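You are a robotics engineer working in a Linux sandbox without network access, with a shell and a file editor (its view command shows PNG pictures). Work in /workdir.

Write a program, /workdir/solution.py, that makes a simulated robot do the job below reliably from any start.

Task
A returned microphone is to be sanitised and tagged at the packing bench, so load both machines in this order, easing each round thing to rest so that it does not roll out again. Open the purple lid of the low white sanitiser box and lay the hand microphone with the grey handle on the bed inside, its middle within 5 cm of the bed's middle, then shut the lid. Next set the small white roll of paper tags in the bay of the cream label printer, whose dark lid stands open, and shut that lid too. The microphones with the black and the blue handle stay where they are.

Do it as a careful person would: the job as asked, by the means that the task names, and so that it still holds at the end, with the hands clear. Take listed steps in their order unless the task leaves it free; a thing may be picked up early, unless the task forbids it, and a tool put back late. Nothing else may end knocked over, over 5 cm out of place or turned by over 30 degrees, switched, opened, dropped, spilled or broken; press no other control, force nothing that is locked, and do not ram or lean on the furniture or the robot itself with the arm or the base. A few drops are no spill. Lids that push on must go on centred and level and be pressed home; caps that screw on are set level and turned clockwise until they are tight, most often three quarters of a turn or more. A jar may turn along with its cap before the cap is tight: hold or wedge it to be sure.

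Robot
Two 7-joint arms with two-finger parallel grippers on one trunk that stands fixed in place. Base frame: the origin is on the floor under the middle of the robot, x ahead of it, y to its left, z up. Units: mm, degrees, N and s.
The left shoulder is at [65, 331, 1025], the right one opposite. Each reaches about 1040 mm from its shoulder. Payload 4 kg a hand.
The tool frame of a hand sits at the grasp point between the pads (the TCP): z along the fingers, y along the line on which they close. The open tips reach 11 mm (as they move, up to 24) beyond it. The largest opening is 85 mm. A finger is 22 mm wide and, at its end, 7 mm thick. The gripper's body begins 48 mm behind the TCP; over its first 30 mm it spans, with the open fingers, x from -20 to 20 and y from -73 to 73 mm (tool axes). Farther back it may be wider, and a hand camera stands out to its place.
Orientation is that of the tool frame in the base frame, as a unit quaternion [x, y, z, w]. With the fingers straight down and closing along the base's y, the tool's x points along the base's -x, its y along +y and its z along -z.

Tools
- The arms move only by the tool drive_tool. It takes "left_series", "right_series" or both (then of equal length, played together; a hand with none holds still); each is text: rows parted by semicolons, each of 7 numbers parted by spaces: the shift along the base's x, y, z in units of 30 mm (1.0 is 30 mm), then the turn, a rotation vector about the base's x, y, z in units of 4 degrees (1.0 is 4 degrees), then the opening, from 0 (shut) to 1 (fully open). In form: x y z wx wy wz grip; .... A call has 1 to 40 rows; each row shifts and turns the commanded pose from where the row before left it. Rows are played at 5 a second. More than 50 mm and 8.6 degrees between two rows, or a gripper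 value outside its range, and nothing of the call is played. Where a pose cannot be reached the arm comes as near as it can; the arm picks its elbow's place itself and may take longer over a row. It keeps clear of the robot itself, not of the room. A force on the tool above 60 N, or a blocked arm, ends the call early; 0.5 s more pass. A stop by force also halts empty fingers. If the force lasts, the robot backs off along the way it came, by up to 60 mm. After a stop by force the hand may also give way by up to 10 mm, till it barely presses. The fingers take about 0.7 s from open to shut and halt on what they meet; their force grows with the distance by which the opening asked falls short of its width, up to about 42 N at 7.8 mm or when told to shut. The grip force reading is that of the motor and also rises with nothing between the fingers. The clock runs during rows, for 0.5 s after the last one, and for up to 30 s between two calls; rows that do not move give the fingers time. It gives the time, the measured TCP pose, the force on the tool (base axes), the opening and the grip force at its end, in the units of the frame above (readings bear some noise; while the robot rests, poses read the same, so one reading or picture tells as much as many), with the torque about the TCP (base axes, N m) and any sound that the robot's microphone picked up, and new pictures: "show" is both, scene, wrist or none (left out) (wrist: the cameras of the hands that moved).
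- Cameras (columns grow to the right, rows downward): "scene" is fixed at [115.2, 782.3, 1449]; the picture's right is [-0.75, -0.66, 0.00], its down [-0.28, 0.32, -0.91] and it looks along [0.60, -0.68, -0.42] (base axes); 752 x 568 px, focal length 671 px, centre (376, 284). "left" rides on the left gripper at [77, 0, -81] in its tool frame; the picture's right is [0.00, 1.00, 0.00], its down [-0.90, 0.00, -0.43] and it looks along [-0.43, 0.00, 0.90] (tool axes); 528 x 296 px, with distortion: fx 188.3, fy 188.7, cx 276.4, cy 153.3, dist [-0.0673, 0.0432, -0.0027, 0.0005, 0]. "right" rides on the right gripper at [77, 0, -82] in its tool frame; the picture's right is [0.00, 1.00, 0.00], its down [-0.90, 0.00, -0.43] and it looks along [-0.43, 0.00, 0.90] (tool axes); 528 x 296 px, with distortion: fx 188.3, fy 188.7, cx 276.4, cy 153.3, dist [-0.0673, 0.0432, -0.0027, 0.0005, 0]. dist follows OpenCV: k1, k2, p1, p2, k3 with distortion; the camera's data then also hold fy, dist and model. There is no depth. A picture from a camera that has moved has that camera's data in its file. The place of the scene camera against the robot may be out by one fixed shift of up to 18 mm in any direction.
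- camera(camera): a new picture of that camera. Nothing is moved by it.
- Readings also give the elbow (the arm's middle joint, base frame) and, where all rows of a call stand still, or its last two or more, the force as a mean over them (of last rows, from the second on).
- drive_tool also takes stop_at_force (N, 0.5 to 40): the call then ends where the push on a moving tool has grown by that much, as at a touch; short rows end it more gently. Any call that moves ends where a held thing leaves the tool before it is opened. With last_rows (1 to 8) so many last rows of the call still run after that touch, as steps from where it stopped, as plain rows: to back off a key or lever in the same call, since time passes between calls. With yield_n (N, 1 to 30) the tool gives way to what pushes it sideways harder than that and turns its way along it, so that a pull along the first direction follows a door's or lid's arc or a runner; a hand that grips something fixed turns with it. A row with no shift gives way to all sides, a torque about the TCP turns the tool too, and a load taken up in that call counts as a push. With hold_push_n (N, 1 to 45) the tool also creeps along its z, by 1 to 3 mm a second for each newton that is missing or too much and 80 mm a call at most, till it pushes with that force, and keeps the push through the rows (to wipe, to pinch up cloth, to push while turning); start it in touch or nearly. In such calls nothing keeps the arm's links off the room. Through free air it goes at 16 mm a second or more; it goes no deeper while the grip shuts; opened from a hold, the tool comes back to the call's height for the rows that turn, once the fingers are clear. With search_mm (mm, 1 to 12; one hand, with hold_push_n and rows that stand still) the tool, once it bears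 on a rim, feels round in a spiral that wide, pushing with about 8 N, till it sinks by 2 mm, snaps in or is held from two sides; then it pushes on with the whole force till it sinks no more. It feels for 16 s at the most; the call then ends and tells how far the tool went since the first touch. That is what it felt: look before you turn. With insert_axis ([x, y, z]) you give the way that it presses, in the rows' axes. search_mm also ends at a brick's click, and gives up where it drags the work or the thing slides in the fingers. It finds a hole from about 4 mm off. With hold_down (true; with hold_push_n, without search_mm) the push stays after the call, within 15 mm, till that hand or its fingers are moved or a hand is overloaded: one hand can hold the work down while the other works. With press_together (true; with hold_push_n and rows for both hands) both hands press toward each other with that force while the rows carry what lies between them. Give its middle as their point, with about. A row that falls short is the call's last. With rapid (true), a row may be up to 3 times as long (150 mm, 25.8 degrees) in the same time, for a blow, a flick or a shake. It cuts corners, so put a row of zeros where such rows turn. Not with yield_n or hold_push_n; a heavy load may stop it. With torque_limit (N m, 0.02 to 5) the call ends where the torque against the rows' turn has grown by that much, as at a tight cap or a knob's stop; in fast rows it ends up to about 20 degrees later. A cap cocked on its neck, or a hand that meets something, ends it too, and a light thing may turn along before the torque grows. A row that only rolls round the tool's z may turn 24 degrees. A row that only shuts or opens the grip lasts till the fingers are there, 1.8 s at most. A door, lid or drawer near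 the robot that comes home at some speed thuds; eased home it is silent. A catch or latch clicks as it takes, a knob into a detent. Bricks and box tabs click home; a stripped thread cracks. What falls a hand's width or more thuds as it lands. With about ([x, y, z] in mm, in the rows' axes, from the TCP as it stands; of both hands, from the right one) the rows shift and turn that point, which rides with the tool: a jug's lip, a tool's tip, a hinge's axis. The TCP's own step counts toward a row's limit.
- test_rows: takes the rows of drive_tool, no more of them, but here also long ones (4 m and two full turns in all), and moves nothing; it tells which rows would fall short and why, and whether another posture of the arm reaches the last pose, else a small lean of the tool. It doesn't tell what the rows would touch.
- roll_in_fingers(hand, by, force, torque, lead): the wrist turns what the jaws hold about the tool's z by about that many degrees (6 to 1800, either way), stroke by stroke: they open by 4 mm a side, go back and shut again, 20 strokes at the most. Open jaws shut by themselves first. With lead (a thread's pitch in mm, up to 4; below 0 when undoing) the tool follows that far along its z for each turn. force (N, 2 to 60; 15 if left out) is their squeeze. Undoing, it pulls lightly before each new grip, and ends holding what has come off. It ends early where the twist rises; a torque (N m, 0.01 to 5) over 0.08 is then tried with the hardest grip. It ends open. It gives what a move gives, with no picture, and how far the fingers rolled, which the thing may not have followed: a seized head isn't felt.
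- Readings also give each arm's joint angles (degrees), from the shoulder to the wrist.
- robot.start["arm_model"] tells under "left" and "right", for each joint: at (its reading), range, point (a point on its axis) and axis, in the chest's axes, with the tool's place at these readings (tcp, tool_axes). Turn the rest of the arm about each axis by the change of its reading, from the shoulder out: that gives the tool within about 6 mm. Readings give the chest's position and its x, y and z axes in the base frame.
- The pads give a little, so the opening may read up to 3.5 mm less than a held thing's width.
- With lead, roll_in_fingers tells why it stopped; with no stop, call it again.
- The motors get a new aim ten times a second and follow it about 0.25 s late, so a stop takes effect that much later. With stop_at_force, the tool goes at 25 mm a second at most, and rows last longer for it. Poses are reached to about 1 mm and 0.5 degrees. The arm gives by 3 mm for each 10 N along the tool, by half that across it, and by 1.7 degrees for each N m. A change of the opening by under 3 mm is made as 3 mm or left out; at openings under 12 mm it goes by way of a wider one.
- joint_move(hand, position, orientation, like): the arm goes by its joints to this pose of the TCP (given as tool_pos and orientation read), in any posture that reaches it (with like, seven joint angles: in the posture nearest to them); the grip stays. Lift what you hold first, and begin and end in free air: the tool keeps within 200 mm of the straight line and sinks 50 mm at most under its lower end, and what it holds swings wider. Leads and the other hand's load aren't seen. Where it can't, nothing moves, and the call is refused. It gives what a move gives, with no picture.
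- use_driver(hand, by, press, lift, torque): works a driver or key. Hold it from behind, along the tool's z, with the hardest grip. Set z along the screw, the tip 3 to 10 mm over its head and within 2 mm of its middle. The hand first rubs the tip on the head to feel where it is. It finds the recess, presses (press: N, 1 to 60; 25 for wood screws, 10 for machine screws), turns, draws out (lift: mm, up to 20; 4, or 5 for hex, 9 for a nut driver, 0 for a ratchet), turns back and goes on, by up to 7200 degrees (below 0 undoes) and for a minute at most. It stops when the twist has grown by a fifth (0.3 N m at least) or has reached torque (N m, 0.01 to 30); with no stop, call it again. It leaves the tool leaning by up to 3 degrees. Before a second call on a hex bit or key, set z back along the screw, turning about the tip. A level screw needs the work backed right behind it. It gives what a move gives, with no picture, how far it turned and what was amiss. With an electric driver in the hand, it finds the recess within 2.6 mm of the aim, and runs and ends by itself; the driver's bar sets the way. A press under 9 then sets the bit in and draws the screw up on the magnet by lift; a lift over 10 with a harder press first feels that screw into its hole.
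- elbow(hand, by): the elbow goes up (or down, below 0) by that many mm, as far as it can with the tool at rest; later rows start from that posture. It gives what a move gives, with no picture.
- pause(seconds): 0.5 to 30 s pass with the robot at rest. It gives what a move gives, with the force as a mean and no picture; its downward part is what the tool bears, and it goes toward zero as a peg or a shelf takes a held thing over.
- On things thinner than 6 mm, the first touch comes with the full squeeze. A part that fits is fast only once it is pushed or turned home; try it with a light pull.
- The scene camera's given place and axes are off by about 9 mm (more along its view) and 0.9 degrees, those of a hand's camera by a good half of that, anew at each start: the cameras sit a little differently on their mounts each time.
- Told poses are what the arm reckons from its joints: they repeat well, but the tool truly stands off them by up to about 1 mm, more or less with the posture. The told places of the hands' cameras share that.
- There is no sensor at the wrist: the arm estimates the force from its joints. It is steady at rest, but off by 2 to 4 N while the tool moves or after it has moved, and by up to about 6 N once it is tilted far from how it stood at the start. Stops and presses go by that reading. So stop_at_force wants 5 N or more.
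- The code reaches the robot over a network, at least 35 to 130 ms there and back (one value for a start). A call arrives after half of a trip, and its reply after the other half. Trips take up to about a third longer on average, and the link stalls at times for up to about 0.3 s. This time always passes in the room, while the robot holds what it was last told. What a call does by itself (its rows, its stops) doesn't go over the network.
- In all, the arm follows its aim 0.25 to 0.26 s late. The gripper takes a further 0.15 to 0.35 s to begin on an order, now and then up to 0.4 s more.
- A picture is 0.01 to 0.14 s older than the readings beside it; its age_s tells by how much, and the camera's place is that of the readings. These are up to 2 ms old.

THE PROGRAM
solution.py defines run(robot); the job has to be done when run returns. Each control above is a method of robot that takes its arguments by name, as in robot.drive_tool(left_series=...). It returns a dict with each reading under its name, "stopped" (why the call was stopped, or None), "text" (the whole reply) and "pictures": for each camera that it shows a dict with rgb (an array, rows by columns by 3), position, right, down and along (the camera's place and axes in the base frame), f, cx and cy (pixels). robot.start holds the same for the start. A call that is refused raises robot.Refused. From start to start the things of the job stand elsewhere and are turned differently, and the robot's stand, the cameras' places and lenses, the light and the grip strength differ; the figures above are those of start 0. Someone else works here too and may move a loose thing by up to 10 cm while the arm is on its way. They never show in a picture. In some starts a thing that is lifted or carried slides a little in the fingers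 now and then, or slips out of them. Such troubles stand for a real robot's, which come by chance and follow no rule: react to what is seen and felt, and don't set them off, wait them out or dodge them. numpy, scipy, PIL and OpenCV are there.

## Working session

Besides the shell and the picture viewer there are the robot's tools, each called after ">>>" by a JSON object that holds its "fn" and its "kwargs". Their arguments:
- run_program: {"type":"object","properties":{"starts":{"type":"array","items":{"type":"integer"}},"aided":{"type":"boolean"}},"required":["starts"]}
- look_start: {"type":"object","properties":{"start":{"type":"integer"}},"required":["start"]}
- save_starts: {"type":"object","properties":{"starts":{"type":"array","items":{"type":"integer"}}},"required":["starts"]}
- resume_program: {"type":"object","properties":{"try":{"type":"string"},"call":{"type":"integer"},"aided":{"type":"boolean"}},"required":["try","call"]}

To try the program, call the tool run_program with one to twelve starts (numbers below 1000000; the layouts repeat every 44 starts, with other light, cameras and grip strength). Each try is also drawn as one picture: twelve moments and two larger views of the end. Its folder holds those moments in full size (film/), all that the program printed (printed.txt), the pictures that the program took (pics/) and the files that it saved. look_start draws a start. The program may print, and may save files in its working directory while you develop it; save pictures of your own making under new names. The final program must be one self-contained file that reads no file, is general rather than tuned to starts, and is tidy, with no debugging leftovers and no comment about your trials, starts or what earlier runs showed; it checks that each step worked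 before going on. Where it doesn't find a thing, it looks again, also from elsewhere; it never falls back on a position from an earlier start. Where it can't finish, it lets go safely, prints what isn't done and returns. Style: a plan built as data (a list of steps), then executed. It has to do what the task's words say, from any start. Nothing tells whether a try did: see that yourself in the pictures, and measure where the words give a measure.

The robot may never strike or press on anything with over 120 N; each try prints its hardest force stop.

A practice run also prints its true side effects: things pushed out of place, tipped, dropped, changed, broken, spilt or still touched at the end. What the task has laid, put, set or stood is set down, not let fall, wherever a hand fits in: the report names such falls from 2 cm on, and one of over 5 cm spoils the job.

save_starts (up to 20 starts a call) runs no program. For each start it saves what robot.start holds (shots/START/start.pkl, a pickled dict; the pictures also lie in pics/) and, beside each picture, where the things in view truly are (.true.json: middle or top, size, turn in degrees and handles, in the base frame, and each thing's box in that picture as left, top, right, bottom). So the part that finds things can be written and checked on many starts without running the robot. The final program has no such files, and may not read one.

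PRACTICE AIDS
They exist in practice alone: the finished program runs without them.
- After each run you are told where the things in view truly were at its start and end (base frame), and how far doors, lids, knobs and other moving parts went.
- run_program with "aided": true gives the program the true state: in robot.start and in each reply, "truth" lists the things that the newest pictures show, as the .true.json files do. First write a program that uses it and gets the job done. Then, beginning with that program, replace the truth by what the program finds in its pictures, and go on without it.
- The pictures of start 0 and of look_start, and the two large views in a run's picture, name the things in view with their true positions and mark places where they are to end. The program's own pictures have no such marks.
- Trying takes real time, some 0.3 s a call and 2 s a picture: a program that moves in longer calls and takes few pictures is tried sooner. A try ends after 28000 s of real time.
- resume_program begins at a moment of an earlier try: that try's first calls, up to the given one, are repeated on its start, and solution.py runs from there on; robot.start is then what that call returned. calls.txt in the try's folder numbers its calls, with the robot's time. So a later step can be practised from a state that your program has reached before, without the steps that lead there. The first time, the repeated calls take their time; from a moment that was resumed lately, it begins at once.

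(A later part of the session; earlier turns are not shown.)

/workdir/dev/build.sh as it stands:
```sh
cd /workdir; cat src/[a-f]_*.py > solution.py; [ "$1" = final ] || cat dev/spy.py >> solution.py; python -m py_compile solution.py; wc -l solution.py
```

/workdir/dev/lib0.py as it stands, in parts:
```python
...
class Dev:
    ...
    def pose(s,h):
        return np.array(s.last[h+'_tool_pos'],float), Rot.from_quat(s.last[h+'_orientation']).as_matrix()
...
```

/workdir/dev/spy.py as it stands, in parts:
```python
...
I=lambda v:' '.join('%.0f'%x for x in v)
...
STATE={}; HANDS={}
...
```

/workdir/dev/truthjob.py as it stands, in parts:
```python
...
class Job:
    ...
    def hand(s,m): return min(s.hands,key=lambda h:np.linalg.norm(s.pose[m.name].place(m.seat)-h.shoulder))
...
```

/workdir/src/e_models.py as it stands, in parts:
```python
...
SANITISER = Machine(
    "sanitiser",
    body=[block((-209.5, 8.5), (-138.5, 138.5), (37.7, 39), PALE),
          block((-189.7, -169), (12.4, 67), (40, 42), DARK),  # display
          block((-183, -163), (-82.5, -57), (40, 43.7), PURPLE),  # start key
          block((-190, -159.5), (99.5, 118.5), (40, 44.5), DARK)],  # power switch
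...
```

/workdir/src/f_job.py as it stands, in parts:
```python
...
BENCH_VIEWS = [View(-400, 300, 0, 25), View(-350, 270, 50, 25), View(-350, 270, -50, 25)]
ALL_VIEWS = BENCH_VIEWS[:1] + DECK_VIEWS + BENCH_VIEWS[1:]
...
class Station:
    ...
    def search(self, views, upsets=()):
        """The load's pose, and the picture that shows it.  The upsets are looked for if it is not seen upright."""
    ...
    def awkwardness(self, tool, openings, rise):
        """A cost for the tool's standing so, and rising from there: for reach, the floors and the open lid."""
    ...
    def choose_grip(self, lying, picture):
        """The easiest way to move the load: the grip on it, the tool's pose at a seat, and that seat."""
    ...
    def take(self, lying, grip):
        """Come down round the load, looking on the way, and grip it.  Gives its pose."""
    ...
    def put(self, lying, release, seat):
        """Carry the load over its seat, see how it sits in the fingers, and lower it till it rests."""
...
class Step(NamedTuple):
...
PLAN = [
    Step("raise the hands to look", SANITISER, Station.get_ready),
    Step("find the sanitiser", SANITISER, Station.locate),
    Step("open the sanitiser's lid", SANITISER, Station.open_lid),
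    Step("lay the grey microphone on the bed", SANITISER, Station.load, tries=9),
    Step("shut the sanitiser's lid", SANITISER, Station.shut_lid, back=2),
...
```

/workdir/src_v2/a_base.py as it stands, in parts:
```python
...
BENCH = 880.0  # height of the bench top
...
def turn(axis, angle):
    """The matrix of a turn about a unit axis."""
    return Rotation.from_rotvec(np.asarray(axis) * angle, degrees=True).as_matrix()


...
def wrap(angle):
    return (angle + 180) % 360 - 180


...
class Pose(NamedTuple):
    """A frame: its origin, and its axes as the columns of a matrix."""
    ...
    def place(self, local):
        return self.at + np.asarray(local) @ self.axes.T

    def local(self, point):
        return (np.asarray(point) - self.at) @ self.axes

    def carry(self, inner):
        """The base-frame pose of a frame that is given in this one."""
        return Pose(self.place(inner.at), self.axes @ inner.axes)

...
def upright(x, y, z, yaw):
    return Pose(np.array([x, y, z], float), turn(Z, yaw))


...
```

```bash
cd /workdir; cat > dev/near.py <<'EOF'


# ================= dev: set the grey microphone close beside the black one
def black_now():
    st=STATE['st']; ts=[t for t in STATE['spy'].truth if t['name']=='hand microphone' and np.linalg.norm(st.pose.local(t['centre'])[:2]-[-380,31])<35]
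    return [(t['centre'],t['yaw'],t['tilt']) for t in ts]
def crowd(self):
    rng=np.random.default_rng(int(self.hand.robot.start['pictures']['scene']['rgb'].sum())+len(self.tried)); self.tried.append(Pose(np.zeros(3),np.eye(3)))
    black=upright(-380,31,22,-85); s=np.linspace(-77,77,32); rad=np.interp(s,(-77,30,38,71,77),(10,15.7,23,23,20))
    while True:
        t=black.carry(upright(rng.uniform(-80,70),rng.uniform(44,64),0,rng.choice([0,180])+rng.uniform(-12,12)))
        D=np.linalg.norm(t.place(s[:,None]*X)[:,None]-black.place(s[:,None]*X),axis=2)-rad[:,None]-rad
        if D.min()>5 and 12<D[(s>0)&(s<28)].min()<22: break
    bench=self.picture(BENCH_VIEWS[0]); target=self.pose.carry(t)
    grip=self.choose_grip(target,bench)[0]
    print('Could CROWD at',I(t.at),'%.0f'%t.yaw,'gap %.0f %.0f'%(D.min(),D[(s>0)&(s<28)].min()),'black',black_now())
    lying,picture=self.search(ALL_VIEWS)
    first=self.choose_grip(lying,picture)[0]
    mid=self.pose.carry(upright(-275,0,22,t.yaw))
    if lying.at[2]>BENCH+30 or abs(wrap(lying.yaw-mid.yaw))>30:
        spins=[Pose(np.zeros(3),turn(X,a)).carry(first.pose) for a in range(-36,37,4)]
        rel=min((mid.carry(h) for h in spins),key=lambda q:self.awkwardness(q,(31,41),30))
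        self.put(self.take(lying,first),rel,mid); lying,picture=self.search(ALL_VIEWS)
    self.put(self.take(lying,grip),target.carry(grip.pose),target)
    self.picture(BENCH_VIEWS[0]); print('Could PLACED black',black_now()); self.tried.clear(); self.tried+=[Pose(np.zeros(3),np.eye(3))]*rng.integers(1,9999)
    self.tried[:]=self.tried[:rng.integers(1,40)]
def report(self):
    self.picture(BENCH_VIEWS[0]); print('Could AFTER black',black_now())
PLAN[:]=PLAN[:3]+[Step('crowd',SANITISER,crowd),PLAN[3],Step('report',SANITISER,report)]*3
EOF
sh dev/build.sh
```

```text
1194 solution.py
```

>>> {"fn": "run_program", "kwargs": {"starts": [117], "aided": true}}

```text
start 117: the program ran to its end; ended at 286 s after 139 calls; force stops 0; side effects: none; picture: runs/028_start117/film.png
truly, at the start (base frame, mm): microphone sanitiser lid middle [876.0, -366.0, 966.0], turned to -0.0 degrees (shut 0.0, open 100.0); hand microphone middle [761.0, -186.0, 902.0], turned -128.0 degrees; tag roll middle [287.0, -568.0, 895.0], turned 28.0 degrees; label printer roll bay top [509.0, -763.0, 942.0], turned -135.0 degrees; label printer lid middle [570.0, -824.0, 992.0], turned to 100.0 degrees (shut 0.0, open 100.0); field recorder record key middle [475.0, -410.0, 917.0], slid to -0.0 (shut 0.0, open 3.0); battery pack middle [382.0, -325.0, 890.0], turned -125.0 degrees; field recorder  switch middle [516.0, -360.0, 919.0], turned to -7.0 degrees (shut -7.0, open 7.0); field recorder battery lid middle [569.0, -465.0, 936.0], turned to -0.0 degrees (shut 0.0, open 100.0); field recorder middle [550.0, -449.0, 904.0], turned -131.0 degrees; battery pack middle [460.0, -247.0, 890.0], turned -135.0 degrees; label printer power switch middle [463.0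, -640.0, 944.0], turned to -7.0 degrees (shut -7.0, open 7.0); hand microphone middle [616.0, -77.0, 902.0], turned -125.0 degrees; label printer print key middle [403.0, -686.0, 942.0], slid to -0.0 (shut 0.0, open 3.0); hand microphone middle [673.0, -119.0, 902.0], turned -130.0 degrees; uncrimped badge middle [135.0, -587.0, 883.0], turned -135.0 degrees
truly, at the end (base frame, mm): microphone sanitiser lid middle [876.0, -367.0, 966.0], turned to -0.0 degrees (shut 0.0, open 100.0); label printer roll bay top [509.0, -764.0, 942.0], turned -135.0 degrees; label printer lid middle [507.0, -761.0, 971.0], turned to -0.0 degrees (shut 0.0, open 100.0); battery pack middle [460.0, -247.0, 890.0], turned -135.0 degrees; field recorder  switch middle [516.0, -360.0, 919.0], turned to -7.0 degrees (shut -7.0, open 7.0); battery pack middle [382.0, -325.0, 890.0], turned -125.0 degrees; field recorder record key middle [475.0, -410.0, 917.0], slid to -0.0 (shut 0.0, open 3.0); field recorder battery lid middle [569.0, -465.0, 936.0], turned to -0.0 degrees (shut 0.0, open 100.0); field recorder middle [550.0, -449.0, 904.0], turned -131.0 degrees; hand microphone middle [616.0, -77.0, 902.0], turned -125.0 degrees; hand microphone middle [673.0, -119.0, 902.0], turned -130.0 degrees; microphone sanitiser start key middle [746.0, -336.0, 922.0], slid to -0.0 (shut 0.0, open 3.0)
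truly, parts that move: microphone sanitiser lid turns from 0 (shut) to 100 (open) degrees: -0 at the start, -0 to 96.3 on the way, -0 at the end; label printer lid turns from 0 (shut) to 100 (open) degrees: 100 at the start, -0 to 100 on the way, -0 at the end; field recorder record key slides from 0 (shut) to 3 (open) mm: -0 at the start, -0 to -0 on the way, -0 at the end; field recorder  switch turns from -7 (shut) to 7 (open) degrees: -7 at the start, -7 to -7 on the way, -7 at the end; field recorder battery lid turns from 0 (shut) to 100 (open) degrees: -0 at the start, -0 to -0 on the way, -0 at the end; label printer power switch turns from -7 (shut) to 7 (open) degrees: -7 at the start, -7 to -7 on the way, -7 at the end; label printer print key slides from 0 (shut) to 3 (open) mm: -0 at the start, -0 to -0 on the way, -0 at the end; badge press lever turns from -42 (shut) to 0 (open) degrees: -42 at the start, -42 to -42 on the way, -42 at the end
Both machines are loaded and shut.
```

```bash
cd /workdir; grep -h "Could\|grip hold\|sight at\|follow \|reach\|clasp\|neighb" runs/028_start117/log.txt | cut -c1-200 | head -16; cat dev/near.py >> solution.py
```

```text
   sight at 758.7 -186.9 902.0 yaw -126 tilt 0 ERR 2.1 -1.3 0.0 yaw 2 true tilt 1 T0 cpu 2.1 | 0.95(671 -121 902)q-0.50 h-0.02 0.92(759 -187 902)q-0.17 h-0.09 0.91(615 -78 902)q-0.28 h-0.44 0.63(548 -
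   neighbours ['at 671.5 -120.7 902.0 yaw -130 tilt 0 ERR 2.3 -0.1 -0.0 yaw 0 true tilt 1', 'at 614.9 -78.4 902.0 yaw -125 tilt 0 ERR 1.8 -0.1 -0.0 yaw -0 true tilt 1']
   grip hold 13.5 -0.0 12.2 w 31.0+19.0 at -270 46 22 take lean 16 hd 99 cost 2.5 put lean 25 hd 96 cost 3.9 cpu 3.4
   follow 0.98 0.81 moved 1.3 at 759.8 -187.6 902.0 yaw -128 tilt 0 ERR 2.0 0.0 0.0 yaw 0 true tilt 1
#35 t85 rd bring.take.reach p 752.7 -198.1 912.6 F 0 0 2 w 49.9 0 j -13 64 -63 48 47 74 24 el 426 -422 1211  
   follow 1.00 0.76 moved 0.5 at 760.3 -187.8 902.0 yaw -128 tilt 0 ERR 1.8 0.5 0.0 yaw 0 true tilt 1
#38 t88 rd take.clasp.grip p 752.6 -198.0 913.2 F -0 1 2 w 30.8 41 j -13 64 -63 48 47 74 24 el 426 -422 1212  
   follow 1.00 0.33 moved 5.4 at 872.1 -369.7 977.7 yaw -133 tilt 21 ERR 4.6 -2.4 2.7 yaw 2 true tilt 18
   sight at 879.0 -365.9 942.0 yaw -135 tilt 0 ERR 0.6 -2.2 0.0 yaw 0 true tilt 1 T0 cpu 2.6 | 0.86(879 -366 942)q-0.13 h-0.09 0.57(880 -373 930)q-0.15 h-0.09 0.54(941 -382 900)q0.13 h0.05 0.52(966 -3
   sight at 877.5 -365.0 942.0 yaw -134 tilt 0 ERR 1.1 -3.9 0.0 yaw 1 true tilt 1 T0 cpu 2.4 | 0.77(877 -365 942)q-0.15 h-0.08 0.53(888 -325 902)q-0.19 h0.09 0.51(914 -329 942)q-0.31 h-0.15 0.48(927 -
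   sight at 287.1 -566.9 895.0 yaw -46 tilt 0 ERR -0.7 0.9 0.0 yaw 0 true tilt 0 T0 cpu 0.8 | 1.00(287 -567 895) 0.47(363 -618 895) 0.44(454 -440 895) 0.44(480 -412 895)
   sight at 287.2 -566.9 895.0 yaw -46 tilt 0 ERR -0.7 0.9 0.0 yaw 0 true tilt 0 T0 cpu 0.9 | 1.00(287 -567 895) 0.48(567 -408 895) 0.46(510 -369 900) 0.40(492 -452 895)
   grip hold -2.1 3.6 15.4 w 61.5+19.0 at -345 -23 15 take lean 26 hd -60 cost 3.8 put lean 26 hd 0 cost 2.6 cpu 0.1
   follow 1.00 1.00 1.00 moved 0.4 at 287.6 -567.1 895.0 yaw -46 tilt 0 ERR -0.3 1.0 0.0 yaw 0 true tilt 0
#105 t218 rd bring.take.reach p 287.9 -563.5 911.1 F 1 1 1 w 81.2 0 j 35 64 112 131 -54 62 -6 el 381 -123 1203  
   follow 1.00 1.00 1.00 moved 0.7 at 288.1 -567.5 895.0 yaw -46 tilt 0 ERR 0.4 1.1 -0.0 yaw 0 true tilt 0
```

```bash
cd /workdir; tail -3 solution.py; python -m py_compile solution.py
```

```text
def report(self):
    self.picture(BENCH_VIEWS[0]); print('Could AFTER black',black_now())
PLAN[:]=PLAN[:3]+[Step('crowd',SANITISER,crowd),PLAN[3],Step('report',SANITISER,report)]*3
```

>>> {"fn": "run_program", "kwargs": {"starts": [117,88,94,93], "aided": true}}

```text
start 117: the program ran to its end; ended at 792 s after 332 calls; force stops 0; side effects: uv box was pushed out of place; picture: runs/029_start117/film.png
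truly, at the start (base frame, mm): microphone sanitiser lid middle [876.0, -366.0, 966.0], turned to -0.0 degrees (shut 0.0, open 100.0); hand microphone middle [761.0, -186.0, 902.0], turned -128.0 degrees; tag roll middle [287.0, -568.0, 895.0], turned 28.0 degrees; label printer roll bay top [509.0, -763.0, 942.0], turned -135.0 degrees; label printer lid middle [570.0, -824.0, 992.0], turned to 100.0 degrees (shut 0.0, open 100.0); field recorder record key middle [475.0, -410.0, 917.0], slid to -0.0 (shut 0.0, open 3.0); battery pack middle [382.0, -325.0, 890.0], turned -125.0 degrees; field recorder  switch middle [516.0, -360.0, 919.0], turned to -7.0 degrees (shut -7.0, open 7.0); field recorder battery lid middle [569.0, -465.0, 936.0], turned to -0.0 degrees (shut 0.0, open 100.0); field recorder middle [550.0, -449.0, 904.0], turned -131.0 degrees; battery pack middle [460.0, -247.0, 890.0], turned -135.0 degrees; label printer power switch middle [463.0, -640.0, 944.0], turned to -7.0 degrees (shut -7.0, open 7.0); hand microphone middle [616.0, -77.0, 902.0], turned -125.0 degrees; label printer print key middle [403.0, -686.0, 942.0], slid to -0.0 (shut 0.0, open 3.0); hand microphone middle [673.0, -119.0, 902.0], turned -130.0 degrees; uncrimped badge middle [135.0, -587.0, 883.0], turned -135.0 degrees
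truly, at the end (base frame, mm): microphone sanitiser lid middle [1070.0, -478.0, 981.0], turned to 95.0 degrees (shut 0.0, open 100.0); hand microphone middle [874.0, -366.0, 936.0], turned -138.0 degrees; microphone sanitiser bed top [978.0, -423.0, 920.0], turned -121.0 degrees; tag roll middle [287.0, -568.0, 895.0], turned 28.0 degrees; label printer lid middle [570.0, -824.0, 992.0], turned to 100.0 degrees (shut 0.0, open 100.0); hand microphone middle [614.0, -75.0, 902.0], turned -122.0 degrees; hand microphone middle [651.0, -94.0, 902.0], turned -109.0 degrees; battery pack middle [460.0, -247.0, 890.0], turned -135.0 degrees; field recorder  switch middle [516.0, -360.0, 919.0], turned to -7.0 degrees (shut -7.0, open 7.0); foam windscreen middle [848.0, 99.0, 912.0]; field recorder record key middle [475.0, -410.0, 917.0], slid to -0.0 (shut 0.0, open 3.0); battery pack middle [382.0, -325.0, 890.0], turned -125.0 degrees; field recorder battery lid middle [569.0, -465.0, 936.0], turned to -0.0 degrees (shut 0.0, open 100.0); field recorder middle [550.0, -449.0, 904.0], turned -131.0 degrees; microphone sanitiser power switch middle [936.0, -270.0, 924.0], turned to -7.0 degrees (shut -7.0, open 7.0); microphone sanitiser start key middle [843.0, -424.0, 922.0], slid to 0.1 (shut 0.0, open 3.0)
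truly, parts that move: microphone sanitiser lid turns from 0 (shut) to 100 (open) degrees: -0 at the start, -0 to 95.9 on the way, 95 at the end; label printer lid turns from 0 (shut) to 100 (open) degrees: 100 at the start, 100 to 100 on the way, 100 at the end; field recorder record key slides from 0 (shut) to 3 (open) mm: -0 at the start, -0 to -0 on the way, -0 at the end; field recorder  switch turns from -7 (shut) to 7 (open) degrees: -7 at the start, -7 to -7 on the way, -7 at the end; field recorder battery lid turns from 0 (shut) to 100 (open) degrees: -0 at the start, -0 to -0 on the way, -0 at the end; label printer power switch turns from -7 (shut) to 7 (open) degrees: -7 at the start, -7 to -7 on the way, -7 at the end; label printer print key slides from 0 (shut) to 3 (open) mm: -0 at the start, -0 to -0 on the way, -0 at the end; badge press lever turns from -42 (shut) to 0 (open) degrees: -42 at the start, -42 to -42 on the way, -42 at the end
Could CROWD at -320 -27 22 -80 gap 16 17 black [([673.0, -119.0, 902.0], -130.0, 1)]
Could not crowd: the right hand fell 62 mm and 35 degrees short.
Could CROWD at -342 108 22 -78 gap 15 21 black [([673.0, -119.0, 902.0], -130.0, 1)]
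Could PLACED black [([652.0, -106.0, 902.0], -102.0, 1)]
Could AFTER black [([652.0, -106.0, 902.0], -102.0, 1)]
Could CROWD at -311 -21 22 -97 gap 16 21 black [([652.0, -106.0, 902.0], -102.0, 1)]
Could PLACED black [([652.0, -106.0, 902.0], -102.0, 1)]
Could not lay the grey microphone on the bed: the grey microphone does not lie in its seat.
Could AFTER black [([652.0, -106.0, 902.0], -102.0, 1)]
Could CROWD at -336 60 22 101 gap 8 17 black [([652.0, -106.0, 902.0], -102.0, 1)]
Could not crowd: the right hand fell 36 mm and 5 degrees short.
Could CROWD at -319 -31 22 -95 gap 13 16 black [([652.0, -106.0, 902.0], -102.0, 1)]
Could not crowd: the grey microphone met something above its seat.
Could CROWD at -321 -0 22 -84 gap 12 18 black [([651.0, -94.0, 902.0], -109.0, 1)]
Could PLACED black [([651.0, -94.0, 902.0], -109.0, 1)]
Could AFTER black [([651.0, -94.0, 902.0], -109.0, 1)]
Both machines are loaded and shut.

start 88: the program ran to its end; ended at 714 s after 331 calls; force stops 0; side effects: none; picture: runs/029_start88/film.png
truly, at the start (base frame, mm): microphone sanitiser lid middle [879.0, 410.0, 966.0], turned to -0.0 degrees (shut 0.0, open 100.0); hand microphone middle [662.0, 389.0, 902.0], turned -76.0 degrees; tag roll middle [568.0, -9.0, 895.0], turned 15.0 degrees; label printer roll bay top [900.0, -130.0, 942.0], turned -90.0 degrees; label printer lid middle [986.0, -130.0, 992.0], turned to 100.0 degrees (shut 0.0, open 100.0); battery pack middle [500.0, 200.0, 890.0], turned -90.0 degrees; battery pack middle [500.0, 90.0, 890.0], turned -80.0 degrees; hand microphone middle [490.0, 431.0, 902.0], turned -80.0 degrees; field recorder  switch middle [619.0, 160.0, 919.0], turned to -7.0 degrees (shut -7.0, open 7.0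); hand microphone middle [560.0, 441.0, 902.0], turned -85.0 degrees; field recorder record key middle [626.0, 95.0, 917.0], slid to -0.0 (shut 0.0, open 3.0); uncrimped badge middle [510.0, -270.0, 883.0], turned -90.0 degrees; field recorder middle [707.0, 121.0, 904.0], turned -86.0 degrees; field recorder battery lid middle [731.0, 123.0, 936.0], turned to -0.0 degrees (shut 0.0, open 100.0); uncrimped badge middle [510.0, -340.0, 883.0], turned -90.0 degrees
truly, at the end (base frame, mm): microphone sanitiser lid middle [990.0, 410.0, 979.0], turned to 97.5 degrees (shut 0.0, open 100.0); hand microphone middle [667.0, 408.0, 902.0], turned -76.0 degrees; microphone sanitiser bed top [880.0, 410.0, 920.0], turned -90.0 degrees; tag roll middle [568.0, -9.0, 895.0], turned 15.0 degrees; label printer roll bay top [900.0, -130.0, 942.0], turned -90.0 degrees; label printer lid middle [986.0, -130.0, 992.0], turned to 100.0 degrees (shut 0.0, open 100.0); battery pack middle [500.0, 200.0, 890.0], turned -90.0 degrees; uncrimped badge middle [510.0, -270.0, 883.0], turned -90.0 degrees; uncrimped badge middle [510.0, -340.0, 883.0], turned -90.0 degrees; hand microphone middle [490.0, 431.0, 902.0], turned -80.0 degrees; field recorder  switch middle [619.0, 160.0, 919.0], turned to -7.0 degrees (shut -7.0, open 7.0); battery pack middle [500.0, 90.0, 890.0], turned -80.0 degrees; uncrimped badge middle [510.0, -410.0, 883.0], turned -90.0 degrees; badge press lever middle [758.0, -370.0, 1120.0], turned to -42.0 degrees (shut -42.0, open 0.0); hand microphone middle [560.0, 441.0, 902.0], turned -85.0 degrees; field recorder record key middle [626.0, 95.0, 917.0], slid to -0.0 (shut 0.0, open 3.0)
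truly, parts that move: microphone sanitiser lid turns from 0 (shut) to 100 (open) degrees: -0 at the start, -0 to 97.5 on the way, 97.5 at the end; label printer lid turns from 0 (shut) to 100 (open) degrees: 100 at the start, 100 to 100 on the way, 100 at the end; field recorder  switch turns from -7 (shut) to 7 (open) degrees: -7 at the start, -7 to -7 on the way, -7 at the end; field recorder record key slides from 0 (shut) to 3 (open) mm: -0 at the start, -0 to -0 on the way, -0 at the end; field recorder battery lid turns from 0 (shut) to 100 (open) degrees: -0 at the start, -0 to -0 on the way, -0 at the end; badge press lever turns from -42 (shut) to 0 (open) degrees: -42 at the start, -42 to -42 on the way, -42 at the end; microphone sanitiser start key slides from 0 (shut) to 3 (open) mm: -0 at the start, -0 to -0 on the way, -0 at the end; microphone sanitiser power switch turns from -7 (shut) to 7 (open) degrees: -7 at the start, -7 to -7 on the way, -7 at the end
Could CROWD at -323 24 22 -87 gap 8 17 black [([560.0, 441.0, 902.0], -85.0, 1)]
Could not crowd: the grey microphone is no longer where it was seen.
Could CROWD at -328 11 22 98 gap 11 16 black [([560.0, 441.0, 902.0], -85.0, 1)]
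Could not crowd: it slipped out of the left hand.
Could CROWD at -318 -17 22 97 gap 16 19 black [([560.0, 441.0, 902.0], -85.0, 1)]
Could PLACED black [([560.0, 441.0, 902.0], -85.0, 1)]
Could not lay the grey microphone on the bed: the grey microphone met something above its seat.
Could not lay the grey microphone on the bed: it slipped out of the left hand.
Could AFTER black [([560.0, 441.0, 902.0], -85.0, 1)]
Could CROWD at -330 42 22 -76 gap 13 20 black [([560.0, 441.0, 902.0], -85.0, 1)]
Could PLACED black [([560.0, 441.0, 902.0], -85.0, 1)]
Could AFTER black [([560.0, 441.0, 902.0], -85.0, 1)]
Could CROWD at -321 -26 22 -75 gap 14 17 black [([560.0, 441.0, 902.0], -85.0, 1)]
Could not crowd: the left hand fell 13 mm and 6 degrees short.
Could CROWD at -326 5 22 -80 gap 10 15 black [([560.0, 441.0, 902.0], -85.0, 1)]
Could not crowd: the left hand fell 59 mm and 3 degrees short.
Could CROWD at -317 22 22 -88 gap 13 22 black [([560.0, 441.0, 902.0], -85.0, 1)]
Could not crowd: the left hand fell 65 mm and 5 degrees short.
Not done: crowd; lay the grey microphone on the bed; report.

start 94: the program ran to its end; ended at 690 s after 300 calls; force stops 0; side effects: none; picture: runs/029_start94/film.png
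truly, at the start (base frame, mm): microphone sanitiser lid middle [879.0, 460.0, 966.0], turned to -0.0 degrees (shut 0.0, open 100.0); hand microphone middle [637.0, 527.0, 902.0], turned 83.0 degrees; tag roll middle [550.0, 27.0, 895.0], turned 160.0 degrees; label printer roll bay top [900.0, -80.0, 942.0], turned -90.0 degrees; label printer lid middle [986.0, -80.0, 992.0], turned to 100.0 degrees (shut 0.0, open 100.0); battery pack middle [500.0, 140.0, 890.0], turned -80.0 degrees; uncrimped badge middle [510.0, -220.0, 883.0], turned -90.0 degrees; field recorder record key middle [626.0, 145.0, 917.0], slid to -0.0 (shut 0.0, open 3.0); field recorder  switch middle [619.0, 210.0, 919.0], turned to -7.0 degrees (shut -7.0, open 7.0); battery pack middle [500.0, 250.0, 890.0], turned -90.0 degrees; label printer print key middle [770.0, -100.0, 942.0], slid to -0.0 (shut 0.0, open 3.0); label printer power switch middle [780.0, -25.0, 944.0], turned to -7.0 degrees (shut -7.0, open 7.0); uncrimped badge middle [510.0, -290.0, 883.0], turned -90.0 degrees; badge press lever middle [758.0, -320.0, 1120.0], turned to -42.0 degrees (shut -42.0, open 0.0); field recorder battery lid middle [731.0, 173.0, 936.0], turned to -0.0 degrees (shut 0.0, open 100.0); field recorder middle [707.0, 171.0, 904.0], turned -86.0 degrees
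truly, at the end (base frame, mm): microphone sanitiser lid middle [989.0, 460.0, 980.0], turned to 96.7 degrees (shut 0.0, open 100.0); hand microphone middle [883.0, 461.0, 942.0], turned -90.0 degrees; microphone sanitiser bed top [880.0, 460.0, 920.0], turned -90.0 degrees; tag roll middle [550.0, 27.0, 895.0], turned 160.0 degrees; label printer roll bay top [900.0, -80.0, 942.0], turned -90.0 degrees; label printer lid middle [986.0, -80.0, 992.0], turned to 100.0 degrees (shut 0.0, open 100.0); hand microphone middle [513.0, 482.0, 902.0], turned -88.0 degrees; hand microphone middle [473.0, 480.0, 902.0], turned -93.0 degrees; battery pack middle [500.0, 250.0, 890.0], turned -90.0 degrees; uncrimped badge middle [510.0, -220.0, 883.0], turned -90.0 degrees; uncrimped badge middle [510.0, -290.0, 883.0], turned -90.0 degrees; microphone sanitiser start key middle [765.0, 390.0, 922.0], slid to -0.0 (shut 0.0, open 3.0); field recorder  switch middle [619.0, 210.0, 919.0], turned to -7.0 degrees (shut -7.0, open 7.0); uncrimped badge middle [510.0, -360.0, 883.0], turned -90.0 degrees; microphone sanitiser power switch middle [765.0, 570.0, 924.0], turned to -7.0 degrees (shut -7.0, open 7.0); dry cabinet  switch middle [726.0, 730.0, 1178.0], turned to -7.0 degrees (shut -7.0, open 7.0)
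truly, parts that move: microphone sanitiser lid turns from 0 (shut) to 100 (open) degrees: -0 at the start, -0 to 96.7 on the way, 96.7 at the end; label printer lid turns from 0 (shut) to 100 (open) degrees: 100 at the start, 100 to 100 on the way, 100 at the end; field recorder record key slides from 0 (shut) to 3 (open) mm: -0 at the start, -0 to -0 on the way, -0 at the end; field recorder  switch turns from -7 (shut) to 7 (open) degrees: -7 at the start, -7 to -7 on the way, -7 at the end; label printer print key slides from 0 (shut) to 3 (open) mm: -0 at the start, -0 to -0 on the way, -0 at the end; label printer power switch turns from -7 (shut) to 7 (open) degrees: -7 at the start, -7 to -7 on the way, -7 at the end; badge press lever turns from -42 (shut) to 0 (open) degrees: -42 at the start, -42 to -42 on the way, -42 at the end; field recorder battery lid turns from 0 (shut) to 100 (open) degrees: -0 at the start, -0 to -0 on the way, -0 at the end
Could CROWD at -320 -16 22 -82 gap 16 19 black [([560.0, 491.0, 902.0], -85.0, 1)]
Could not crowd: the left hand fell 35 mm and 0 degrees short.
Could CROWD at -325 37 22 -84 gap 10 19 black [([560.0, 491.0, 902.0], -85.0, 1)]
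Could PLACED black [([560.0, 491.0, 902.0], -85.0, 1)]
Could AFTER black [([560.0, 491.0, 902.0], -85.0, 1)]
Could CROWD at -320 -13 22 94 gap 18 19 black [([560.0, 491.0, 902.0], -85.0, 1)]
Could not crowd: the grey microphone met something above its seat.
Could CROWD at -322 -31 22 94 gap 8 14 black []
Could PLACED black []
Could AFTER black []
Could CROWD at -314 -28 22 -95 gap 17 21 black []
Could not crowd: the grey microphone is no longer where it was seen.
Could CROWD at -330 33 22 95 gap 15 22 black []
Could PLACED black []
Could AFTER black []
Both machines are loaded and shut.

start 93: the program ran to its end; ended at 267 s after 118 calls; force stops 0; side effects: none; picture: runs/029_start93/film.png
truly, at the start (base frame, mm): microphone sanitiser lid middle [367.0, 876.0, 966.0], turned to -0.0 degrees (shut 0.0, open 100.0); hand microphone middle [227.0, 686.0, 902.0], turned -44.0 degrees; tag roll middle [430.0, 346.0, 895.0], turned 34.0 degrees; label printer roll bay top [764.0, 509.0, 942.0], turned -45.0 degrees; label printer lid middle [825.0, 570.0, 992.0], turned to 100.0 degrees (shut 0.0, open 100.0); field recorder  switch middle [360.0, 515.0, 919.0], turned to -7.0 degrees (shut -7.0, open 7.0); field recorder record key middle [410.0, 474.0, 917.0], slid to -0.0 (shut 0.0, open 3.0); field recorder battery lid middle [465.0, 568.0, 936.0], turned to -0.0 degrees (shut 0.0, open 100.0); battery pack middle [325.0, 382.0, 890.0], turned -35.0 degrees; battery pack middle [248.0, 460.0, 890.0], turned -45.0 degrees; field recorder middle [450.0, 550.0, 904.0], turned -41.0 degrees; microphone sanitiser start key middle [336.0, 746.0, 922.0], slid to -0.0 (shut 0.0, open 3.0); label printer power switch middle [640.0, 463.0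, 944.0], turned to -7.0 degrees (shut -7.0, open 7.0); uncrimped badge middle [587.0, 134.0, 883.0], turned -45.0 degrees; hand microphone middle [120.0, 672.0, 902.0], turned -40.0 degrees; hand microphone middle [77.0, 616.0, 902.0], turned -35.0 degrees
truly, at the end (base frame, mm): microphone sanitiser lid middle [446.0, 955.0, 978.0], turned to 98.4 degrees (shut 0.0, open 100.0); hand microphone middle [164.0, 792.0, 902.0], turned -37.0 degrees; microphone sanitiser bed top [368.0, 877.0, 920.0], turned -45.0 degrees; tag roll middle [430.0, 346.0, 895.0], turned 34.0 degrees; label printer roll bay top [764.0, 509.0, 942.0], turned -45.0 degrees; label printer lid middle [825.0, 570.0, 992.0], turned to 100.0 degrees (shut 0.0, open 100.0); battery pack middle [325.0, 382.0, 890.0], turned -35.0 degrees; field recorder record key middle [410.0, 474.0, 917.0], slid to -0.0 (shut 0.0, open 3.0); uncrimped badge middle [587.0, 134.0, 883.0], turned -45.0 degrees; field recorder  switch middle [360.0, 515.0, 919.0], turned to -7.0 degrees (shut -7.0, open 7.0); label printer power switch middle [640.0, 463.0, 944.0], turned to -7.0 degrees (shut -7.0, open 7.0); label printer print key middle [686.0, 403.0, 942.0], slid to -0.0 (shut 0.0, open 3.0); battery pack middle [248.0, 460.0, 890.0], turned -45.0 degrees; field recorder battery lid middle [465.0, 568.0, 936.0], turned to -0.0 degrees (shut 0.0, open 100.0); uncrimped badge middle [636.0, 85.0, 883.0], turned -45.0 degrees; field recorder middle [450.0, 550.0, 904.0], turned -41.0 degrees
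truly, parts that move: microphone sanitiser lid turns from 0 (shut) to 100 (open) degrees: -0 at the start, -0 to 98.4 on the way, 98.4 at the end; label printer lid turns from 0 (shut) to 100 (open) degrees: 100 at the start, 100 to 100 on the way, 100 at the end; field recorder  switch turns from -7 (shut) to 7 (open) degrees: -7 at the start, -7 to -7 on the way, -7 at the end; field recorder record key slides from 0 (shut) to 3 (open) mm: -0 at the start, -0 to -0 on the way, -0 at the end; field recorder battery lid turns from 0 (shut) to 100 (open) degrees: -0 at the start, -0 to -0 on the way, -0 at the end; microphone sanitiser start key slides from 0 (shut) to 3 (open) mm: -0 at the start, -0 to -0 on the way, -0 at the end; label printer power switch turns from -7 (shut) to 7 (open) degrees: -7 at the start, -7 to -7 on the way, -7 at the end; label printer print key slides from 0 (shut) to 3 (open) mm: -0 at the start, -0 to -0 on the way, -0 at the end
Could CROWD at -333 39 22 90 gap 7 19 black [([120.0, 672.0, 902.0], -40.0, 1)]
Could not crowd: the fingers met something on the way down.
Could CROWD at -336 92 22 -84 gap 10 21 black [([120.0, 672.0, 902.0], -40.0, 1)]
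Could not crowd: the grey microphone is no longer where it was seen.
Could CROWD at -338 77 22 -73 gap 16 20 black [([120.0, 672.0, 902.0], -40.0, 1)]
Could not crowd: the fingers met something on the way down.
Not done: crowd; lay the grey microphone on the bed; report; crowd; lay the grey microphone on the bed; report; crowd; lay the grey microphone on the bed; report.
```

```bash
cd /workdir; ls; ls runs | tail -20; wc -l src/*.py; cat dev/build.sh; cat dev/near.py
```

```text
__pycache__
dev
pics
runs
shots
solution.py
src
src_old
src_v1
src_v2
start0
024_start93
024_start94
025_start93
026_start100
026_start105
026_start108
026_start113
026_start122
026_start96
027_start101
027_start117
027_start124
027_start137
027_start90
027_start95
028_start117
029_start117
029_start88
029_start93
029_start94
  105 src/a_base.py
  175 src/b_hand.py
   61 src/c_picture.py
  129 src/d_fit.py
  262 src/e_models.py
  382 src/f_job.py
 1114 total
cd /workdir; cat src/[a-f]_*.py > solution.py; [ "$1" = final ] || cat dev/spy.py >> solution.py; python -m py_compile solution.py; wc -l solution.py


# ================= dev: set the grey microphone close beside the black one
def black_now():
    st=STATE['st']; ts=[t for t in STATE['spy'].truth if t['name']=='hand microphone' and np.linalg.norm(st.pose.local(t['centre'])[:2]-[-380,31])<35]
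    return [(t['centre'],t['yaw'],t['tilt']) for t in ts]
def crowd(self):
    rng=np.random.default_rng(int(self.hand.robot.start['pictures']['scene']['rgb'].sum())+len(self.tried)); self.tried.append(Pose(np.zeros(3),np.eye(3)))
    black=upright(-380,31,22,-85); s=np.linspace(-77,77,32); rad=np.interp(s,(-77,30,38,71,77),(10,15.7,23,23,20))
    while True:
        t=black.carry(upright(rng.uniform(-80,70),rng.uniform(44,64),0,rng.choice([0,180])+rng.uniform(-12,12)))
        D=np.linalg.norm(t.place(s[:,None]*X)[:,None]-black.place(s[:,None]*X),axis=2)-rad[:,None]-rad
        if D.min()>5 and 12<D[(s>0)&(s<28)].min()<22: break
    bench=self.picture(BENCH_VIEWS[0]); target=self.pose.carry(t)
    grip=self.choose_grip(target,bench)[0]
    print('Could CROWD at',I(t.at),'%.0f'%t.yaw,'gap %.0f %.0f'%(D.min(),D[(s>0)&(s<28)].min()),'black',black_now())
    lying,picture=self.search(ALL_VIEWS)
    first=self.choose_grip(lying,picture)[0]
    mid=self.pose.carry(upright(-275,0,22,t.yaw))
    if lying.at[2]>BENCH+30 or abs(wrap(lying.yaw-mid.yaw))>30:
        spins=[Pose(np.zeros(3),turn(X,a)).carry(first.pose) for a in range(-36,37,4)]
        rel=min((mid.carry(h) for h in spins),key=lambda q:self.awkwardness(q,(31,41),30))
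        self.put(self.take(lying,first),rel,mid); lying,picture=self.search(ALL_VIEWS)
    self.put(self.take(lying,grip),target.carry(grip.pose),target)
    self.picture(BENCH_VIEWS[0]); print('Could PLACED black',black_now()); self.tried.clear(); self.tried+=[Pose(np.zeros(3),np.eye(3))]*rng.integers(1,9999)
    self.tried[:]=self.tried[:rng.integers(1,40)]
def report(self):
    self.picture(BENCH_VIEWS[0]); print('Could AFTER black',black_now())
PLAN[:]=PLAN[:3]+[Step('crowd',SANITISER,crowd),PLAN[3],Step('report',SANITISER,report)]*3
```

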